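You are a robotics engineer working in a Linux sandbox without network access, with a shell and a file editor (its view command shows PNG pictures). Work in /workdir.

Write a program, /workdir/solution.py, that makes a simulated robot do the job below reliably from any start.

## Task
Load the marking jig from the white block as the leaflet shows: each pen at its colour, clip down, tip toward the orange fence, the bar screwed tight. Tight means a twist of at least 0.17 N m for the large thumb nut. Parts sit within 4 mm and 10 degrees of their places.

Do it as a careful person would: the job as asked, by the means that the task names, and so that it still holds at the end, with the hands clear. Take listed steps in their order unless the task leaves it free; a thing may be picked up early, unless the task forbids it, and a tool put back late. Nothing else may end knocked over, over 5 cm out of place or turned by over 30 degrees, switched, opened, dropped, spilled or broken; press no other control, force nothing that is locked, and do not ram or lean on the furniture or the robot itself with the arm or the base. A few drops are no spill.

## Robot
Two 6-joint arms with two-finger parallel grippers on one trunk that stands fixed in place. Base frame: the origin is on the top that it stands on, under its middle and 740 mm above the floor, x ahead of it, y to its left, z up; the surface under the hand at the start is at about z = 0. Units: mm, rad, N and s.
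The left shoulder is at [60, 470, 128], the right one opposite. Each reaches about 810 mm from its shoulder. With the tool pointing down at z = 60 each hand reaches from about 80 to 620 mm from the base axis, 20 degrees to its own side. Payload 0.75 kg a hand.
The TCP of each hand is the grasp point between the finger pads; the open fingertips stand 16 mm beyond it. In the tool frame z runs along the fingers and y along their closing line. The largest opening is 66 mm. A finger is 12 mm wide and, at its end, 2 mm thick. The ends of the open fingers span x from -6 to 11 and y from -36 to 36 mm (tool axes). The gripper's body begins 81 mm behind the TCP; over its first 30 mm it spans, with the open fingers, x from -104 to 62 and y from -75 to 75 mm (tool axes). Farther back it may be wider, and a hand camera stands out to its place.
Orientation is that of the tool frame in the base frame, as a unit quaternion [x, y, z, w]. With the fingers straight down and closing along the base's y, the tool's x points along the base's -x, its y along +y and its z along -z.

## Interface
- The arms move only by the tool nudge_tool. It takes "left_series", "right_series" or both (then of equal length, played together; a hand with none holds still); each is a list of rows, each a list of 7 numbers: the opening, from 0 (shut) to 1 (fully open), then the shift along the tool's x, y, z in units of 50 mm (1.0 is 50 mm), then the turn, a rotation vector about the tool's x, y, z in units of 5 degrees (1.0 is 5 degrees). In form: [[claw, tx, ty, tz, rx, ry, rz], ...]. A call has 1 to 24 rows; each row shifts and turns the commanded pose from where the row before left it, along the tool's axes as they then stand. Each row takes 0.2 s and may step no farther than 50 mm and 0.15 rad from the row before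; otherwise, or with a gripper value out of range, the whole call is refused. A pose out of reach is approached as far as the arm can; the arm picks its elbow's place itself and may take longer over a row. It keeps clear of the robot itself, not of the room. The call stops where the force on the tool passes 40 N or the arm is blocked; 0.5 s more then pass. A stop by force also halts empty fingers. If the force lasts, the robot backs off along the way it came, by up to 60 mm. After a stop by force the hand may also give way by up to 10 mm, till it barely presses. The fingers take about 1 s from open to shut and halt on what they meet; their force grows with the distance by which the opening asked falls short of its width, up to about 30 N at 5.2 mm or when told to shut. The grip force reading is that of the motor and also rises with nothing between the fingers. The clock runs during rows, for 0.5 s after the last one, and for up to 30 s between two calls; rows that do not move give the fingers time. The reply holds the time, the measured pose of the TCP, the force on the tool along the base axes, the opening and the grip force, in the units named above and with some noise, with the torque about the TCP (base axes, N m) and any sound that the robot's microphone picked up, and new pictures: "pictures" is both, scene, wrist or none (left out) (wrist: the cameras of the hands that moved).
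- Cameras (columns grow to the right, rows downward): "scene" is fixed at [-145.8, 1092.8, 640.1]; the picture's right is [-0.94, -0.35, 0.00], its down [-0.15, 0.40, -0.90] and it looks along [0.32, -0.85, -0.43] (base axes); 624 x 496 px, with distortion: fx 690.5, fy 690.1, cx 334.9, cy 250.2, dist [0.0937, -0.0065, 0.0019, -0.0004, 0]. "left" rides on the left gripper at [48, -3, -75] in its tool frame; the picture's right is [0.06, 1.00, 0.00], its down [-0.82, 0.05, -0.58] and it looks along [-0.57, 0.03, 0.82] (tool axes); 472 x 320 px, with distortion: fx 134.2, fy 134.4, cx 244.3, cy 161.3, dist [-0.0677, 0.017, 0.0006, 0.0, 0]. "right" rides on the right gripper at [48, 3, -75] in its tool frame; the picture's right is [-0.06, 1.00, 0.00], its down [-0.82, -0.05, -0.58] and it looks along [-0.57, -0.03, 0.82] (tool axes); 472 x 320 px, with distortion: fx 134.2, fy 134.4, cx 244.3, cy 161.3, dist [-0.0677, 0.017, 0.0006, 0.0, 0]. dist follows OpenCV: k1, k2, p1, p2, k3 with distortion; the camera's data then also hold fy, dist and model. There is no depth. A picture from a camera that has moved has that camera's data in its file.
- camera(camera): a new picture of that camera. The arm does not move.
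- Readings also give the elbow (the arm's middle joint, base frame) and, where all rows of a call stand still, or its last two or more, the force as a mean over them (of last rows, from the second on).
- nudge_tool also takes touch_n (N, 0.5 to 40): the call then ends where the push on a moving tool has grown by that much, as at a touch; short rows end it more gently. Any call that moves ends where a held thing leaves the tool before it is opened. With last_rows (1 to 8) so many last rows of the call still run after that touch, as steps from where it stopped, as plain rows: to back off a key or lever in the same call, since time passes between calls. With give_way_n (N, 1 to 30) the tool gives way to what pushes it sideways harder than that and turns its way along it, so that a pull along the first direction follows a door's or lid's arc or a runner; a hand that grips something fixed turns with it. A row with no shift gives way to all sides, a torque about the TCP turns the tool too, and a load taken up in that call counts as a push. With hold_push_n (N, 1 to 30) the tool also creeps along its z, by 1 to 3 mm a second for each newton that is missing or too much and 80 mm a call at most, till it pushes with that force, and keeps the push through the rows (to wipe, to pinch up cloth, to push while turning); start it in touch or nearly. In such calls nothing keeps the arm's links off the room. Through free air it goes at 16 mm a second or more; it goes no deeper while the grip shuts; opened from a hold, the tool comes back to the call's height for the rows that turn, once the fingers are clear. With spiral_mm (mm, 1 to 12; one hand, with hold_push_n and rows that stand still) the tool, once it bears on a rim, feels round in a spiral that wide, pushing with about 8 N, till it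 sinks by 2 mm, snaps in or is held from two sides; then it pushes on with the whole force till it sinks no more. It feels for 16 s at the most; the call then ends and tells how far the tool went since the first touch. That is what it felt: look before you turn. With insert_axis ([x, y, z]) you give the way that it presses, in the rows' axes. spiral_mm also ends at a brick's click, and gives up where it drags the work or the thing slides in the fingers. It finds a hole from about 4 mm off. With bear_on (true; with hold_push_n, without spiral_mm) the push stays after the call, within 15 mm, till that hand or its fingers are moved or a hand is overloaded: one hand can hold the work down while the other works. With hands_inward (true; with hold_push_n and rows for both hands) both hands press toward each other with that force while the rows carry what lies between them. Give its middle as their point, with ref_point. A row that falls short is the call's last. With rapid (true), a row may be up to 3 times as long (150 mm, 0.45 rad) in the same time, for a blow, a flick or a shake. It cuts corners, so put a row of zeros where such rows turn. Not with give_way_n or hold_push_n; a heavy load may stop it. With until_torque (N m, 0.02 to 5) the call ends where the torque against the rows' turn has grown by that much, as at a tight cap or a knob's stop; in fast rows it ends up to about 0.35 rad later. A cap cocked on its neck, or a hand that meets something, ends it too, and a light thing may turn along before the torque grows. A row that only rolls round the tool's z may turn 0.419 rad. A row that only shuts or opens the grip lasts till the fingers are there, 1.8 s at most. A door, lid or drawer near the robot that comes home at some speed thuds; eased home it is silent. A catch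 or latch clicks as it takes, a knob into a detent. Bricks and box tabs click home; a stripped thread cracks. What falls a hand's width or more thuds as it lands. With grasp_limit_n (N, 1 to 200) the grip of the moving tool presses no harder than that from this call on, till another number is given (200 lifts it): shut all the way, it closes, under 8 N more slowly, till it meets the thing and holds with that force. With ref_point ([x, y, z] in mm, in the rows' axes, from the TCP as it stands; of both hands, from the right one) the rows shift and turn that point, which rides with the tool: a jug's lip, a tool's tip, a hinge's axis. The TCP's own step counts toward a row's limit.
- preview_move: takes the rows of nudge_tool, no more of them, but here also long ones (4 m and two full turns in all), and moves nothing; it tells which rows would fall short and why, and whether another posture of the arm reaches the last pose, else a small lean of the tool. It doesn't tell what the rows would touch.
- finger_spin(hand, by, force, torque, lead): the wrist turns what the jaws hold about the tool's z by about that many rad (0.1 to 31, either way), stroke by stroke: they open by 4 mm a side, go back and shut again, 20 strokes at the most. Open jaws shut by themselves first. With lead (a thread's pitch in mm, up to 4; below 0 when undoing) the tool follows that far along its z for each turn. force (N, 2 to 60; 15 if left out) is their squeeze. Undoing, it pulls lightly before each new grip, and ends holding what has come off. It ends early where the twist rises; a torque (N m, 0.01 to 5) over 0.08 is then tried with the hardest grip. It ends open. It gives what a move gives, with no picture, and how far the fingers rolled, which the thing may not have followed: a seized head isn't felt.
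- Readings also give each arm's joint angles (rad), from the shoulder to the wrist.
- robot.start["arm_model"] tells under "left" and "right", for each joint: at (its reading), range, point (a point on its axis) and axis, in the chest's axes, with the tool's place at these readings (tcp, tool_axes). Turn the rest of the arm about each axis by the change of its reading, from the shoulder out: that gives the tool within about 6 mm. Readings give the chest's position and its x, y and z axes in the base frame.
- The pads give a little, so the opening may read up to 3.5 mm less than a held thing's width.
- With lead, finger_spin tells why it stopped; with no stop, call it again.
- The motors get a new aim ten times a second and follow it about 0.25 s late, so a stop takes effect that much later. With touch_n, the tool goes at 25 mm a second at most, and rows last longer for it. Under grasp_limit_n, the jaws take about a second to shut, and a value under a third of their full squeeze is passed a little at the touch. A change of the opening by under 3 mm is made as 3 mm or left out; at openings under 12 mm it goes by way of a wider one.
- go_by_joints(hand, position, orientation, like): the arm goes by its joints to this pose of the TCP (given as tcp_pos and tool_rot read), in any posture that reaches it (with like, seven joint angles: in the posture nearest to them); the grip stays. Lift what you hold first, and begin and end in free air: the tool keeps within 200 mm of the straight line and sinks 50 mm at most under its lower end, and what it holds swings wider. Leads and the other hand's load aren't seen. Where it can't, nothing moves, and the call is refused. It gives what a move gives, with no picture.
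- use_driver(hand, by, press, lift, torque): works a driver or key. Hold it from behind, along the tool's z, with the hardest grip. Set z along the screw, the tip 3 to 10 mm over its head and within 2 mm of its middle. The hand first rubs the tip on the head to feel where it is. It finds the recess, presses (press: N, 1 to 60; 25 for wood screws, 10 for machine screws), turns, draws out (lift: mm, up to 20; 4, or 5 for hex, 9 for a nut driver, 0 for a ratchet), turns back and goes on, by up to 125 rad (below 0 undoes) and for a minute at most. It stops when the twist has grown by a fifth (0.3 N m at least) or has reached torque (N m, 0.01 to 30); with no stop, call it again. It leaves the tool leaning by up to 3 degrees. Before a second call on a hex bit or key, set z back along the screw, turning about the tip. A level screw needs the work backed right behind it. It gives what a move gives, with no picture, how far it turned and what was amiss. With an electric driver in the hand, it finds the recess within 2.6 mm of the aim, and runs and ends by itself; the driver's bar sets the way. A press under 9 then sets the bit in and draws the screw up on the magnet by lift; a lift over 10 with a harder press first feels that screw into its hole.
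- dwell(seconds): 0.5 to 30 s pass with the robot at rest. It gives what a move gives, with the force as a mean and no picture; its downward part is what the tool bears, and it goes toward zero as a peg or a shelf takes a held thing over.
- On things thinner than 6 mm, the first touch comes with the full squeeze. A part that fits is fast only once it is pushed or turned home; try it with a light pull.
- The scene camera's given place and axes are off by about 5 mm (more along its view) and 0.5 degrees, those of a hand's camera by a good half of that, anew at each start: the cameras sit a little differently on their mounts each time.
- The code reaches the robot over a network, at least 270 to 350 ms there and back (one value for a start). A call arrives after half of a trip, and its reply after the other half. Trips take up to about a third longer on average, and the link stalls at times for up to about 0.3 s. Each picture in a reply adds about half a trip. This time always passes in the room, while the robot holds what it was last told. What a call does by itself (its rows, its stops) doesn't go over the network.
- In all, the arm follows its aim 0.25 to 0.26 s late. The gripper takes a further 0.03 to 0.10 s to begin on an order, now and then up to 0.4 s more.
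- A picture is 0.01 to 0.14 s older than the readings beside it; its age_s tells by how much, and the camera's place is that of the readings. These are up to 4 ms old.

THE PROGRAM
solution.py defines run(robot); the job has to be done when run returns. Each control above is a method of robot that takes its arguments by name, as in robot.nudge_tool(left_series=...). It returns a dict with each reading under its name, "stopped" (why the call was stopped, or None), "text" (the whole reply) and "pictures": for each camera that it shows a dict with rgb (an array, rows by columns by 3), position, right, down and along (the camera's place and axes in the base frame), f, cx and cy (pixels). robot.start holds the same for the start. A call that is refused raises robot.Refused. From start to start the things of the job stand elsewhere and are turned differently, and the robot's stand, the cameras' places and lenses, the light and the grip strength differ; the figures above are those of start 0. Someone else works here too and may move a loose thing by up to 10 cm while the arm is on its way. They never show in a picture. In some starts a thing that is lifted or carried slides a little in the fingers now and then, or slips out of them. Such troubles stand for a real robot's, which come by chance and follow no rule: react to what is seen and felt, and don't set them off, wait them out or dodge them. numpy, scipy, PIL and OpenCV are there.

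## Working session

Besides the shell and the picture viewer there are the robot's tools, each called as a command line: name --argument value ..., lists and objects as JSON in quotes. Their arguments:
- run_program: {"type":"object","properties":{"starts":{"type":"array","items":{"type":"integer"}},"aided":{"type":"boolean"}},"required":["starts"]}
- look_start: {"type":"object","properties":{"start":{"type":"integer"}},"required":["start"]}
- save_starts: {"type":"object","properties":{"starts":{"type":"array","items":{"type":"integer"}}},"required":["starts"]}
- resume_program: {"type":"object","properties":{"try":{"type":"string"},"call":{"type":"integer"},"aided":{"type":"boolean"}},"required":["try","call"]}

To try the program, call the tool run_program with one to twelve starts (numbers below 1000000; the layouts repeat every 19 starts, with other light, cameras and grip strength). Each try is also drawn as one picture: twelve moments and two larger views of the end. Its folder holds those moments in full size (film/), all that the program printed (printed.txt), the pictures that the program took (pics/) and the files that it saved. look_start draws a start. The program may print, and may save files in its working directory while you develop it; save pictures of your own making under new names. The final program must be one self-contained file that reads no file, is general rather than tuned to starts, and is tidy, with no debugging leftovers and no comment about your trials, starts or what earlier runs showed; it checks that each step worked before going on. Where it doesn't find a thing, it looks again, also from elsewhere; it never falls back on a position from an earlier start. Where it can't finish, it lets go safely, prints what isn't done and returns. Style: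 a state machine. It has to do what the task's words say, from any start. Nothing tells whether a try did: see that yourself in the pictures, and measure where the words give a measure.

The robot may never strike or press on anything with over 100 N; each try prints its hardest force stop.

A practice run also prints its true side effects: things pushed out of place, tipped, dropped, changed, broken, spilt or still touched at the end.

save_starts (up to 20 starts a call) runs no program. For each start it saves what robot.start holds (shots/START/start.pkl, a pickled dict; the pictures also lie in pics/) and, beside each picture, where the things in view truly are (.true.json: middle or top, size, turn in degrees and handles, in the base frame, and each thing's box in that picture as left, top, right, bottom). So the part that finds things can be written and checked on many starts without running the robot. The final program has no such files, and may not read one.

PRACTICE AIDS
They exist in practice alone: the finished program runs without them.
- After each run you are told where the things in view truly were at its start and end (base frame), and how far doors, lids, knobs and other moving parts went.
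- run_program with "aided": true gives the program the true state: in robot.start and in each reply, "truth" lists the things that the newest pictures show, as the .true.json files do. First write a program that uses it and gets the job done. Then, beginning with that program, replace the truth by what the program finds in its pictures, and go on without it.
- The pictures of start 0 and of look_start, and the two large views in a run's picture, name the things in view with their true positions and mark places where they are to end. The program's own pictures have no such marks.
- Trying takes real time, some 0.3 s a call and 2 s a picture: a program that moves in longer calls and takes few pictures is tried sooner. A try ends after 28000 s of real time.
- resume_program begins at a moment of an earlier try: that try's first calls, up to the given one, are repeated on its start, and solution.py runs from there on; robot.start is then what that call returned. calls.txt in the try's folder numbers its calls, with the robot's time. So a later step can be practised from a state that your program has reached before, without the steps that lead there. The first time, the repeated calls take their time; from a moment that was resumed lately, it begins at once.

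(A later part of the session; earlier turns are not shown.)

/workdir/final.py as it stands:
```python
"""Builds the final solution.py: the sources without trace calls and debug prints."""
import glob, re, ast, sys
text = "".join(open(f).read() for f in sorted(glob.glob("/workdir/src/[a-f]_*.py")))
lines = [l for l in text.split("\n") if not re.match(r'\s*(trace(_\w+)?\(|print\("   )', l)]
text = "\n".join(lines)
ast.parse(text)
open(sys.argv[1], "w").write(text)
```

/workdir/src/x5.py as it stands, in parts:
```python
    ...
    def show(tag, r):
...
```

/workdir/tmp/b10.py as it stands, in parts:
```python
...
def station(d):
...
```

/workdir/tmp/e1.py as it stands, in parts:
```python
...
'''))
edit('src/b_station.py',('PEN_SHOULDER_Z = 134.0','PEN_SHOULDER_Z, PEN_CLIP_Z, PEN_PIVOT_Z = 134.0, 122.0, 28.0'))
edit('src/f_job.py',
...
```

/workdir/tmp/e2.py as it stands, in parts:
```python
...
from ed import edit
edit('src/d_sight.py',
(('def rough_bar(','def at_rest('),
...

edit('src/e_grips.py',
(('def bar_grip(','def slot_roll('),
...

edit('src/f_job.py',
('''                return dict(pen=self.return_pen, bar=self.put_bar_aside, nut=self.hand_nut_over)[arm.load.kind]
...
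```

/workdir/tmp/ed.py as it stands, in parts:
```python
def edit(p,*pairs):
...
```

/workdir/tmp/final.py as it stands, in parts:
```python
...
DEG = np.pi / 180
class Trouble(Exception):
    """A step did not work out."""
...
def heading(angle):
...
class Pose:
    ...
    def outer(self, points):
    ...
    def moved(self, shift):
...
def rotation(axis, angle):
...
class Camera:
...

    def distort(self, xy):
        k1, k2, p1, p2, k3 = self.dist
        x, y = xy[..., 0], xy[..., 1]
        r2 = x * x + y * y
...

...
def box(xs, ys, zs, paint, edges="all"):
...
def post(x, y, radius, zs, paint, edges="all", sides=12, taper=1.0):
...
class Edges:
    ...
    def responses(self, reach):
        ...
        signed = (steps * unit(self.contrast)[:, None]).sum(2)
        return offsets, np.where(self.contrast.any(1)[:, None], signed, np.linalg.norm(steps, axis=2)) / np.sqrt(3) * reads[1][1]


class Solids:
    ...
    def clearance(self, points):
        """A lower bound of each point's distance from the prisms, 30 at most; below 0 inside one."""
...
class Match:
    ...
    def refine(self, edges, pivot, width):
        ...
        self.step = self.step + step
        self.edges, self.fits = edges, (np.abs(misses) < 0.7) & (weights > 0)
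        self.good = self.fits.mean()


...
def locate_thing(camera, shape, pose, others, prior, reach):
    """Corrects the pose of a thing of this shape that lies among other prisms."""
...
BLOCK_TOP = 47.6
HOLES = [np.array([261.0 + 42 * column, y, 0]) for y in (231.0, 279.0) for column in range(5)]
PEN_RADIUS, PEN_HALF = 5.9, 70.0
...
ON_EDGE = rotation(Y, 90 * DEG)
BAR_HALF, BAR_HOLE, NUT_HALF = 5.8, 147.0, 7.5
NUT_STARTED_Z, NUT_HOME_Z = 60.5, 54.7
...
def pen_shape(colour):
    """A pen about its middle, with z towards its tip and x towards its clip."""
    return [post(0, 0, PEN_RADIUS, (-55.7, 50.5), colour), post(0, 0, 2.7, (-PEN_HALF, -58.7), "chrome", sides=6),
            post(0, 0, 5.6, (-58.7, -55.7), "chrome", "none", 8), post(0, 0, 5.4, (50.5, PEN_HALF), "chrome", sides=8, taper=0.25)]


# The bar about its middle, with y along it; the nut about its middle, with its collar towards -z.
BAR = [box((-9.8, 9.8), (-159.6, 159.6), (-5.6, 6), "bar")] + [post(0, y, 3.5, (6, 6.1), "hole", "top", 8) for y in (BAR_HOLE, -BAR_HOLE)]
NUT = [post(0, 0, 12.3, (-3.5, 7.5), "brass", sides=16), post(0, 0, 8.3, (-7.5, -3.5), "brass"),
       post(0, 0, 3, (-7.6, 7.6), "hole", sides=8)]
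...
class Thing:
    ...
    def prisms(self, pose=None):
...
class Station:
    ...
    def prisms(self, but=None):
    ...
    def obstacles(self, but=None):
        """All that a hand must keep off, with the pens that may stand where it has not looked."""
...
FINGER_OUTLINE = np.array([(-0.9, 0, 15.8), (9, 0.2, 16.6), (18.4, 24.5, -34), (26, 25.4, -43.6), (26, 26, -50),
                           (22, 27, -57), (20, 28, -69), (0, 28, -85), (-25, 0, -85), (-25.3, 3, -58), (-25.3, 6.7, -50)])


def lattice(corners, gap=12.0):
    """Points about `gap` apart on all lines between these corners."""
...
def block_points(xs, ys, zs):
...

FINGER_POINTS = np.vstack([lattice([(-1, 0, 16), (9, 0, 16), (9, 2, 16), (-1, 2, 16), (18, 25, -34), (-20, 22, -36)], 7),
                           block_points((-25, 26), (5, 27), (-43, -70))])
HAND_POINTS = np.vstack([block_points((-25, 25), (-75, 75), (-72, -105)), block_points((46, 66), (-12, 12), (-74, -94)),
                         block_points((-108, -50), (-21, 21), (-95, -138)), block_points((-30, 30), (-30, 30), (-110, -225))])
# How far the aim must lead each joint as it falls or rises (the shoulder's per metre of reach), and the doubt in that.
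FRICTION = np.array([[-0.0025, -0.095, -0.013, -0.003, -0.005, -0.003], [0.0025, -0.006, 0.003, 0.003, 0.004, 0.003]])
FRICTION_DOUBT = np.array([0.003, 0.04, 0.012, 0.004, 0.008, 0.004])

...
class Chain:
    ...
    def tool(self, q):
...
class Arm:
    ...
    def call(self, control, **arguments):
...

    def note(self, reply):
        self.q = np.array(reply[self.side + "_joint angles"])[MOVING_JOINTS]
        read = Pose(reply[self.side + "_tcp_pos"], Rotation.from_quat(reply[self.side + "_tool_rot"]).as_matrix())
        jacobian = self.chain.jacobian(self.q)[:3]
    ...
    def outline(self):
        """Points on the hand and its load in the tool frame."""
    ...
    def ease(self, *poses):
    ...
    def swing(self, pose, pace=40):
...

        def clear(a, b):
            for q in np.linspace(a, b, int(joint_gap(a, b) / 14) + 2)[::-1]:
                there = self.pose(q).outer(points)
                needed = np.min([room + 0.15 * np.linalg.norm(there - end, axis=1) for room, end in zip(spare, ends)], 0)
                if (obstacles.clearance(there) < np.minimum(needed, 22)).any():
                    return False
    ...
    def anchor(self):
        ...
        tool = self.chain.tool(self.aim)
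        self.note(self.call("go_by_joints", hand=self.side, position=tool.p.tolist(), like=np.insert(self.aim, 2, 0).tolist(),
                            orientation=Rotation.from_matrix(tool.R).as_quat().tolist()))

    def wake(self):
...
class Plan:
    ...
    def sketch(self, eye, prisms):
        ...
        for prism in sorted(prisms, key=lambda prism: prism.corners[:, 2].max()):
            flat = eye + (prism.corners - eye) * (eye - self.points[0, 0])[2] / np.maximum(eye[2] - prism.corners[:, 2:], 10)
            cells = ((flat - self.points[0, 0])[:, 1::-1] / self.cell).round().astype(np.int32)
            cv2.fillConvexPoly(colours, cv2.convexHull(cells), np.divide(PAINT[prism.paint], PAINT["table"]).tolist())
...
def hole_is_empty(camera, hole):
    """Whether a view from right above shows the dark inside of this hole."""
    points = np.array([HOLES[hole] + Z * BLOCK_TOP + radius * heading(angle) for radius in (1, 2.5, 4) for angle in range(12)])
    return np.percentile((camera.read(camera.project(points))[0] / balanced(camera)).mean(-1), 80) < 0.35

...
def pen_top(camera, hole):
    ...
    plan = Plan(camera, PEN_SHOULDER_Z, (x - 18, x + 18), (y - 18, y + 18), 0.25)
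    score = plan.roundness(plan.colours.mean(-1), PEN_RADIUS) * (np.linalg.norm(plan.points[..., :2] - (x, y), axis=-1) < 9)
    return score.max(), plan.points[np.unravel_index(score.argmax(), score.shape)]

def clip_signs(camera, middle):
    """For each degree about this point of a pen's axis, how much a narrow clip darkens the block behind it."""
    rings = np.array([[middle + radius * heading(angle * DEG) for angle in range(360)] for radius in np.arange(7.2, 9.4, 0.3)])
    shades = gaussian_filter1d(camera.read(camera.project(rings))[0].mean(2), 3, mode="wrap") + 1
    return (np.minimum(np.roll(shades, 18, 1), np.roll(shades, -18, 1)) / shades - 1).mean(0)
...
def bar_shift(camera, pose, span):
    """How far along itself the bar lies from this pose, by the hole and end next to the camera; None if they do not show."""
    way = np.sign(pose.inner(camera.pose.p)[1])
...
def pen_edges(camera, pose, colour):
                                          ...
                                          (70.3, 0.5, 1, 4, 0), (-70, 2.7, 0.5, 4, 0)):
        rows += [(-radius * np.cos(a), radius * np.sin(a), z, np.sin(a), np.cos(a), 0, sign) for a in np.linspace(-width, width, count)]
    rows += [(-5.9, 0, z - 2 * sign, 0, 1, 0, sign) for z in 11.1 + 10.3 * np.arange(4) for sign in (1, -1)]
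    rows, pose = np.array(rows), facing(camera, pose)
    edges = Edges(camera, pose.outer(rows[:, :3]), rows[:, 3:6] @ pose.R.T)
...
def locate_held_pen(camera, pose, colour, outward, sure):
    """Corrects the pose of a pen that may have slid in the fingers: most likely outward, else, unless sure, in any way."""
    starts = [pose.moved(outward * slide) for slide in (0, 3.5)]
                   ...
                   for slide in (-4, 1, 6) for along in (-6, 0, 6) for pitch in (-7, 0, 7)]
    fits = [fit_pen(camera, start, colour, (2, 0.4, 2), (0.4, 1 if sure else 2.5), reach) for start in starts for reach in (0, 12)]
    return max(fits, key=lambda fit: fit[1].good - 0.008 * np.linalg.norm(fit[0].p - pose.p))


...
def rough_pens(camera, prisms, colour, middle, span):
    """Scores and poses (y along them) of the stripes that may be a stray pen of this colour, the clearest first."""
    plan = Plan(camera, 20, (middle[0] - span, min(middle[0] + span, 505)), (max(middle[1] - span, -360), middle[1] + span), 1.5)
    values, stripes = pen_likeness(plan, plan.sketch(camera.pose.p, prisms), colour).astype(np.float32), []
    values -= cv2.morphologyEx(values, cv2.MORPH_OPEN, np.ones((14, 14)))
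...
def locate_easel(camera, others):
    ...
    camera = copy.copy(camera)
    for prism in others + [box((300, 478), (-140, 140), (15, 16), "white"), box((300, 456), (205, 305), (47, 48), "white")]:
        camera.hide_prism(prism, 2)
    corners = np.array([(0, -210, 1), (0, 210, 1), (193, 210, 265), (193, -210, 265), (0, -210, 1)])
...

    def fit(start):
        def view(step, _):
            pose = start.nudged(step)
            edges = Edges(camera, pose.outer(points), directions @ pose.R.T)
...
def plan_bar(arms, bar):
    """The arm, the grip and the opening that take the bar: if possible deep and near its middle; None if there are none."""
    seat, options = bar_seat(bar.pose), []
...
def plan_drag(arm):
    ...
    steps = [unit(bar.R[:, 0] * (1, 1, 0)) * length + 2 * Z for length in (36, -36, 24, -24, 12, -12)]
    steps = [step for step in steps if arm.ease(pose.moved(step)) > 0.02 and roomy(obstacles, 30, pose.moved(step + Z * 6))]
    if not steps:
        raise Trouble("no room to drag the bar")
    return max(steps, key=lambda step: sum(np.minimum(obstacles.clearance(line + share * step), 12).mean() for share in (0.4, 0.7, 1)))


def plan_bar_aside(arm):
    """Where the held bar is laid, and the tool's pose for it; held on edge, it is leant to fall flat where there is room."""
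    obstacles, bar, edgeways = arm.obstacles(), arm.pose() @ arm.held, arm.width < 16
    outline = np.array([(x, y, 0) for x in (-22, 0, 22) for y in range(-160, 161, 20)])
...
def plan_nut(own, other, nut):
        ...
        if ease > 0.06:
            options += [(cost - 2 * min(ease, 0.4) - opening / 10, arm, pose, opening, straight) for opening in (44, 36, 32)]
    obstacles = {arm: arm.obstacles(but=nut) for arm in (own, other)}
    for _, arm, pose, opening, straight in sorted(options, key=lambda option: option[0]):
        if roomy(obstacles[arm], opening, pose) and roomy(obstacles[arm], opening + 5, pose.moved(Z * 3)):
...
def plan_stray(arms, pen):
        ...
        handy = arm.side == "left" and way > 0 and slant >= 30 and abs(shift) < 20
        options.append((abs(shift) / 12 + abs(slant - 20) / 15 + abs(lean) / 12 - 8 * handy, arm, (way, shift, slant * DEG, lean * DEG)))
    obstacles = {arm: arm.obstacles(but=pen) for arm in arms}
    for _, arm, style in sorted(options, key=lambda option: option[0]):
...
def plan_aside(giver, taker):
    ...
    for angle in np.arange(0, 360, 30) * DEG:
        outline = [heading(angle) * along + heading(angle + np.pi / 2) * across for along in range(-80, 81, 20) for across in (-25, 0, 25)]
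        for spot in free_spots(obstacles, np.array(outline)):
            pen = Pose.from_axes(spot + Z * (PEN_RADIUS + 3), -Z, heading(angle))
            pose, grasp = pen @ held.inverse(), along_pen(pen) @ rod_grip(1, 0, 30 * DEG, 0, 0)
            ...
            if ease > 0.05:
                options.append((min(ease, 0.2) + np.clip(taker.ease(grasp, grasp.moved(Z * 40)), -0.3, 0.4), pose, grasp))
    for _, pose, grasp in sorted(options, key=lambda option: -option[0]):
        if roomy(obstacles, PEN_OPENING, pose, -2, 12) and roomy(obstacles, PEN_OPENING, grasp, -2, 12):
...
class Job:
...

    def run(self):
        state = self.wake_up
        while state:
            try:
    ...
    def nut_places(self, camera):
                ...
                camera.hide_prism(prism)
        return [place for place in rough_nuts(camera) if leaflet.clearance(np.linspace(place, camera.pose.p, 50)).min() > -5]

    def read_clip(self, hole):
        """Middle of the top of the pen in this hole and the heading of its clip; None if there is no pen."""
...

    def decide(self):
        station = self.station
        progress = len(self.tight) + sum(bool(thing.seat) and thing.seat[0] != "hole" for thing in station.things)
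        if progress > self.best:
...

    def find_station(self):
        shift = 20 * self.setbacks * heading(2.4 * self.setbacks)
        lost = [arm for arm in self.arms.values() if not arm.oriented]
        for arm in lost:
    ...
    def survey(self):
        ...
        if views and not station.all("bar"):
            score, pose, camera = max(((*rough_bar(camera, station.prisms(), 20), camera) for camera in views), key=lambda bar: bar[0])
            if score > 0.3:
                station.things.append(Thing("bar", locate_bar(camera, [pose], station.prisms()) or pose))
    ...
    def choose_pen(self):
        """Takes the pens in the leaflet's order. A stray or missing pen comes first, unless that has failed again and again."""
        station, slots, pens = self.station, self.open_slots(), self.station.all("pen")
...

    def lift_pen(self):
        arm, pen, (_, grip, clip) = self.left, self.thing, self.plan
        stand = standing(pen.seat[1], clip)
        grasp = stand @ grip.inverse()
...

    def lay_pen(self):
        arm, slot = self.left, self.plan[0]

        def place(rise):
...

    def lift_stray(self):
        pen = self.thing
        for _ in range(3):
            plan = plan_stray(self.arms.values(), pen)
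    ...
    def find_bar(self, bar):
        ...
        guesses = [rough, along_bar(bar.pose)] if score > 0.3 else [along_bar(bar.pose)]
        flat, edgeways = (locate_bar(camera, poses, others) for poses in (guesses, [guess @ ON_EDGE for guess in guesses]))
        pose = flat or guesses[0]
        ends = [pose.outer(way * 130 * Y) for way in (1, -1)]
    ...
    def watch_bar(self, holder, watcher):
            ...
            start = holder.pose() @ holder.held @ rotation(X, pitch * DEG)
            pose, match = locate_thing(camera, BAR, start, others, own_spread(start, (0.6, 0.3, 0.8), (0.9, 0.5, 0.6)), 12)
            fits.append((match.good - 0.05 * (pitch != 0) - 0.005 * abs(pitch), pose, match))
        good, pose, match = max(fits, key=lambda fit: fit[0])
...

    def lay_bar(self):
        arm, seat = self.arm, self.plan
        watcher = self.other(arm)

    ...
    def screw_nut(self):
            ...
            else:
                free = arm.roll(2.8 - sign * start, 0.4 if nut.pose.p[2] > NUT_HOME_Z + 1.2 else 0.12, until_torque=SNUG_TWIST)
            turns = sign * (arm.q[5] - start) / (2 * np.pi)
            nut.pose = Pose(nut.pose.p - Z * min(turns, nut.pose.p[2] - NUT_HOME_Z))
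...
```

```bash
cd /workdir && cp -r src old/src_037 && python3 - <<'EOF'
import sys; sys.path.insert(0,'tmp')
from ed import edit
edit('src/a_geometry.py',
('''        return offsets, np.where(self.contrast.any(1)[:, None], signed, np.linalg.norm(steps, axis=2)) / np.sqrt(3) * reads[1][1]
''','''        strength = np.where(self.contrast.any(1)[:, None], signed, np.linalg.norm(steps, axis=2)) / np.sqrt(3)
        return offsets, strength * reads[1][1]
'''),
('''    def distort(self, xy):
''','''    def distort(self, xy):
        """Where the lens shows these points of the plane one unit ahead of it."""
'''),
('''        self.edges, self.fits = edges, (np.abs(misses) < 0.7) & (weights > 0)
        self.good = self.fits.mean()
''','''        self.good = ((np.abs(misses) < 0.7) & (weights > 0)).mean()
'''))
edit('src/b_station.py',
(('''    return [post(0, 0, PEN_RADIUS, (-55.7''','''

# The bar about its middle'''),'''    return [post(0, 0, PEN_RADIUS, (-55.7, 50.5), colour),
            post(0, 0, 2.7, (-PEN_HALF, -58.7), "chrome", sides=6),
            post(0, 0, 5.6, (-58.7, -55.7), "chrome", "none", 8),
            post(0, 0, 5.4, (50.5, PEN_HALF), "chrome", sides=8, taper=0.25)]
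'''),
('''BAR = [box((-9.8, 9.8), (-159.6, 159.6), (-5.6, 6), "bar")] + [post(0, y, 3.5, (6, 6.1), "hole", "top", 8) for y in (BAR_HOLE, -BAR_HOLE)]''',
'''BAR = [box((-9.8, 9.8), (-159.6, 159.6), (-5.6, 6), "bar"),
       *(post(0, y, 3.5, (6, 6.1), "hole", "top", 8) for y in (BAR_HOLE, -BAR_HOLE))]'''))
edit('src/c_arm.py',
('''                           (22, 27, -57), (20, 28, -69), (0, 28, -85), (-25, 0, -85), (-25.3, 3, -58), (-25.3, 6.7, -50)])''',
'''                           (22, 27, -57), (20, 28, -69), (0, 28, -85), (-25, 0, -85), (-25.3, 3, -58),
                           (-25.3, 6.7, -50)])'''),
(('''FINGER_POINTS = np.vstack''','''# How far the aim must lead'''),
'''FINGER_POINTS = np.vstack([
    lattice([(-1, 0, 16), (9, 0, 16), (9, 2, 16), (-1, 2, 16), (18, 25, -34), (-20, 22, -36)], 7),
    block_points((-25, 26), (5, 27), (-43, -70))])
HAND_POINTS = np.vstack([
    block_points((-25, 25), (-75, 75), (-72, -105)), block_points((46, 66), (-12, 12), (-74, -94)),
    block_points((-108, -50), (-21, 21), (-95, -138)), block_points((-30, 30), (-30, 30), (-110, -225))])
'''),
('''                needed = np.min([room + 0.15 * np.linalg.norm(there - end, axis=1) for room, end in zip(spare, ends)], 0)
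                if (obstacles.clearance(there) < np.minimum(needed, 22)).any():''',
'''                needed = [room + 0.15 * np.linalg.norm(there - end, axis=1) for room, end in zip(spare, ends)]
                if (obstacles.clearance(there) < np.minimum(np.min(needed, 0), 22)).any():'''),
('''        def clear(a, b):
''','''        def clear(a, b):
            """Whether the way keeps a berth that grows with the distance from either end."""
'''),
('''        self.note(self.call("go_by_joints", hand=self.side, position=tool.p.tolist(), like=np.insert(self.aim, 2, 0).tolist(),
                            orientation=Rotation.from_matrix(tool.R).as_quat().tolist()))''',
'''        self.note(self.call("go_by_joints", hand=self.side, position=tool.p.tolist(),
                            orientation=Rotation.from_matrix(tool.R).as_quat().tolist(),
                            like=np.insert(self.aim, 2, 0).tolist()))'''),
('''    def note(self, reply):
''','''    def note(self, reply):
        """Takes the readings of a reply; the tool's place makes up for the rounding of the joint angles."""
'''))
edit('src/d_sight.py',
('''            flat = eye + (prism.corners - eye) * (eye - self.points[0, 0])[2] / np.maximum(eye[2] - prism.corners[:, 2:], 10)
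''','''            depths = np.maximum(eye[2] - prism.corners[:, 2:], 10)
            flat = eye + (prism.corners - eye) * (eye - self.points[0, 0])[2] / depths
'''),
('''    points = np.array([HOLES[hole] + Z * BLOCK_TOP + radius * heading(angle) for radius in (1, 2.5, 4) for angle in range(12)])
''','''    points = HOLES[hole] + Z * BLOCK_TOP + [radius * heading(angle) for radius in (1, 2.5, 4) for angle in range(12)]
'''),
('''    score = plan.roundness(plan.colours.mean(-1), PEN_RADIUS) * (np.linalg.norm(plan.points[..., :2] - (x, y), axis=-1) < 9)
''','''    near = np.linalg.norm(plan.points[..., :2] - (x, y), axis=-1) < 9
    score = plan.roundness(plan.colours.mean(-1), PEN_RADIUS) * near
'''),
('''    rings = np.array([[middle + radius * heading(angle * DEG) for angle in range(360)] for radius in np.arange(7.2, 9.4, 0.3)])
''','''    rings = middle + [[radius * heading(angle * DEG) for angle in range(360)] for radius in np.arange(7.2, 9.4, 0.3)]
'''),
('''"""How far along itself the bar lies from this pose, by the hole and end next to the camera; None if they do not show."""''',
 '''"""How far along itself the bar lies from this pose, by its nearer hole and end; None if they do not show."""'''),
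('''        rows += [(-radius * np.cos(a), radius * np.sin(a), z, np.sin(a), np.cos(a), 0, sign) for a in np.linspace(-width, width, count)]
''','''        rows += [(-radius * np.cos(a), radius * np.sin(a), z, np.sin(a), np.cos(a), 0, sign)
                 for a in np.linspace(-width, width, count)]
'''),
('''"""Corrects the pose of a pen that may have slid in the fingers: most likely outward, else, unless sure, in any way."""''',
 '''"""Corrects the pose of a pen that may have slid outward in the fingers or, unless sure, in any way."""'''),
('''    fits = [fit_pen(camera, start, colour, (2, 0.4, 2), (0.4, 1 if sure else 2.5), reach) for start in starts for reach in (0, 12)]
''','''    fits = [fit_pen(camera, start, colour, (2, 0.4, 2), (0.4, 1 if sure else 2.5), reach)
            for start in starts for reach in (0, 12)]
'''),
('''    plan = Plan(camera, 20, (middle[0] - span, min(middle[0] + span, 505)), (max(middle[1] - span, -360), middle[1] + span), 1.5)
''','''    x, y, _ = middle
    plan = Plan(camera, 20, (x - span, min(x + span, 505)), (max(y - span, -360), y + span), 1.5)
'''),
('''    for prism in others + [box((300, 478), (-140, 140), (15, 16), "white"), box((300, 456), (205, 305), (47, 48), "white")]:
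''','''    rest, block = box((300, 478), (-140, 140), (15, 16), "white"), box((300, 456), (205, 305), (47, 48), "white")
    for prism in others + [rest, block]:
'''),
('''    def fit(start):
''','''    def fit(start):
        """The pose near this one at which the picture gets brighter and warmer into the outline."""
'''))
edit('src/e_grips.py',
('''"""The arm, the grip and the opening that take the bar: if possible deep and near its middle; None if there are none."""''',
 '''"""The arm, grip and opening that take the bar, if possible deep and near its middle; None if there are none."""'''),
(('''    steps = [step for step in steps if arm.ease''','''

def plan_bar_aside'''),'''    steps = [step for step in steps
             if arm.ease(pose.moved(step)) > 0.02 and roomy(obstacles, 30, pose.moved(step + Z * 6))]
    if not steps:
        raise Trouble("no room to drag the bar")
    return max(steps, key=lambda step: sum(np.minimum(obstacles.clearance(line + share * step), 12).mean()
                                           for share in (0.4, 0.7, 1)))
'''),
('''"""Where the held bar is laid, and the tool's pose for it; held on edge, it is leant to fall flat where there is room."""''',
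 '''"""Where the held bar is laid, and the tool's pose for it; one that is held on edge is leant to fall flat."""'''),
('''            options += [(cost - 2 * min(ease, 0.4) - opening / 10, arm, pose, opening, straight) for opening in (44, 36, 32)]
''','''            options += [(cost - 2 * min(ease, 0.4) - opening / 10, arm, pose, opening, straight)
                        for opening in (44, 36, 32)]
'''),
('''        options.append((abs(shift) / 12 + abs(slant - 20) / 15 + abs(lean) / 12 - 8 * handy, arm, (way, shift, slant * DEG, lean * DEG)))
''','''        cost = abs(shift) / 12 + abs(slant - 20) / 15 + abs(lean) / 12 - 8 * handy
        options.append((cost, arm, (way, shift, slant * DEG, lean * DEG)))
'''),
('''        outline = [heading(angle) * along + heading(angle + np.pi / 2) * across for along in range(-80, 81, 20) for across in (-25, 0, 25)]
        for spot in free_spots(obstacles, np.array(outline)):
''','''        outline = rotation(Z, angle).outer([(x, y, 0) for x in range(-80, 81, 20) for y in (-25, 0, 25)])
        for spot in free_spots(obstacles, outline):
'''),
('''                options.append((min(ease, 0.2) + np.clip(taker.ease(grasp, grasp.moved(Z * 40)), -0.3, 0.4), pose, grasp))
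''','''                handiness = np.clip(taker.ease(grasp, grasp.moved(Z * 40)), -0.3, 0.4)
                options.append((min(ease, 0.2) + handiness, pose, grasp))
'''))
edit('src/f_job.py',
('''        return [place for place in rough_nuts(camera) if leaflet.clearance(np.linspace(place, camera.pose.p, 50)).min() > -5]
''','''        return [place for place in rough_nuts(camera)
                if leaflet.clearance(np.linspace(place, camera.pose.p, 50)).min() > -5]
'''),
('''            score, pose, camera = max(((*rough_bar(camera, station.prisms(), 20), camera) for camera in views), key=lambda bar: bar[0])
''','''            stripes = [(*rough_bar(camera, station.prisms(), 20), camera) for camera in views]
            score, pose, camera = max(stripes, key=lambda stripe: stripe[0])
'''),
('''"""Takes the pens in the leaflet's order. A stray or missing pen comes first, unless that has failed again and again."""''',
 '''"""Takes the pens in the leaflet's order. A stray or missing pen comes first, unless that keeps failing."""'''),
('''        flat, edgeways = (locate_bar(camera, poses, others) for poses in (guesses, [guess @ ON_EDGE for guess in guesses]))
''','''        flat = locate_bar(camera, guesses, others)
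        edgeways = locate_bar(camera, [guess @ ON_EDGE for guess in guesses], others)
'''),
('''            pose, match = locate_thing(camera, BAR, start, others, own_spread(start, (0.6, 0.3, 0.8), (0.9, 0.5, 0.6)), 12)
''','''            prior = own_spread(start, (0.6, 0.3, 0.8), (0.9, 0.5, 0.6))
            pose, match = locate_thing(camera, BAR, start, others, prior, 12)
'''),
('''                free = arm.roll(2.8 - sign * start, 0.4 if nut.pose.p[2] > NUT_HOME_Z + 1.2 else 0.12, until_torque=SNUG_TWIST)
''','''                stride = 0.4 if nut.pose.p[2] > NUT_HOME_Z + 1.2 else 0.12
                free = arm.roll(2.8 - sign * start, stride, until_torque=SNUG_TWIST)
'''),
('''    def run(self):
''','''    def run(self):
        """Steps through the states. Whatever goes wrong in one leads to `recover`, and in the end to `give_up`."""
'''),
('''    def decide(self):
''','''    def decide(self):
        """Picks the first step of the job that is still to be done."""
'''),
('''    def find_station(self):
''','''    def find_station(self):
        """Has each hand find the jig, from another place after each setback."""
'''),
('''    def lift_pen(self):
''','''    def lift_pen(self):
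        """Makes sure of the pen's colour, takes it from the side and draws it out of the block."""
'''),
('''    def lay_pen(self):
''','''    def lay_pen(self):
        """Lays the held pen in its slot."""
'''),
('''    def lift_stray(self):
''','''    def lift_stray(self):
        """Picks up a pen that lies where it should not."""
'''),
('''    def lay_bar(self):
''','''    def lay_bar(self):
        """Threads the held bar onto both studs and lets it down."""
'''))
EOF
./build.sh; python3 final.py tmp/final.py; python3 tmp/lint.py tmp/final.py; grep -c '.\{121,\}' tmp/final.py; sed -n 1,12p tmp/final.py; grep -n "print(" tmp/final.py
```

```text
unused run
undefined {'force'}
no docstring []
0
"""Loads the marking jig: ten pens from the white block, then the clamp bar, then the two nuts.

All places are in the station frame, which is fixed to the jig: x runs from the colour strip to the
orange fence, y towards the white block, z up from the table. Each hand finds that frame with its
own camera by matching the edges of a solid model. Units are mm, rad, N and s.
"""
import contextlib
import copy
import itertools
from collections import Counter

import cv2
1737:                print(f"{state.__name__}: {trouble}")
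1850:                print(f"the {arm.load.kind} has slipped out of the {arm.side} hand")
1874:        print("The jig is loaded.")
1888:        print("Not done:", ", ".join(left) or "clearing the hands")
```

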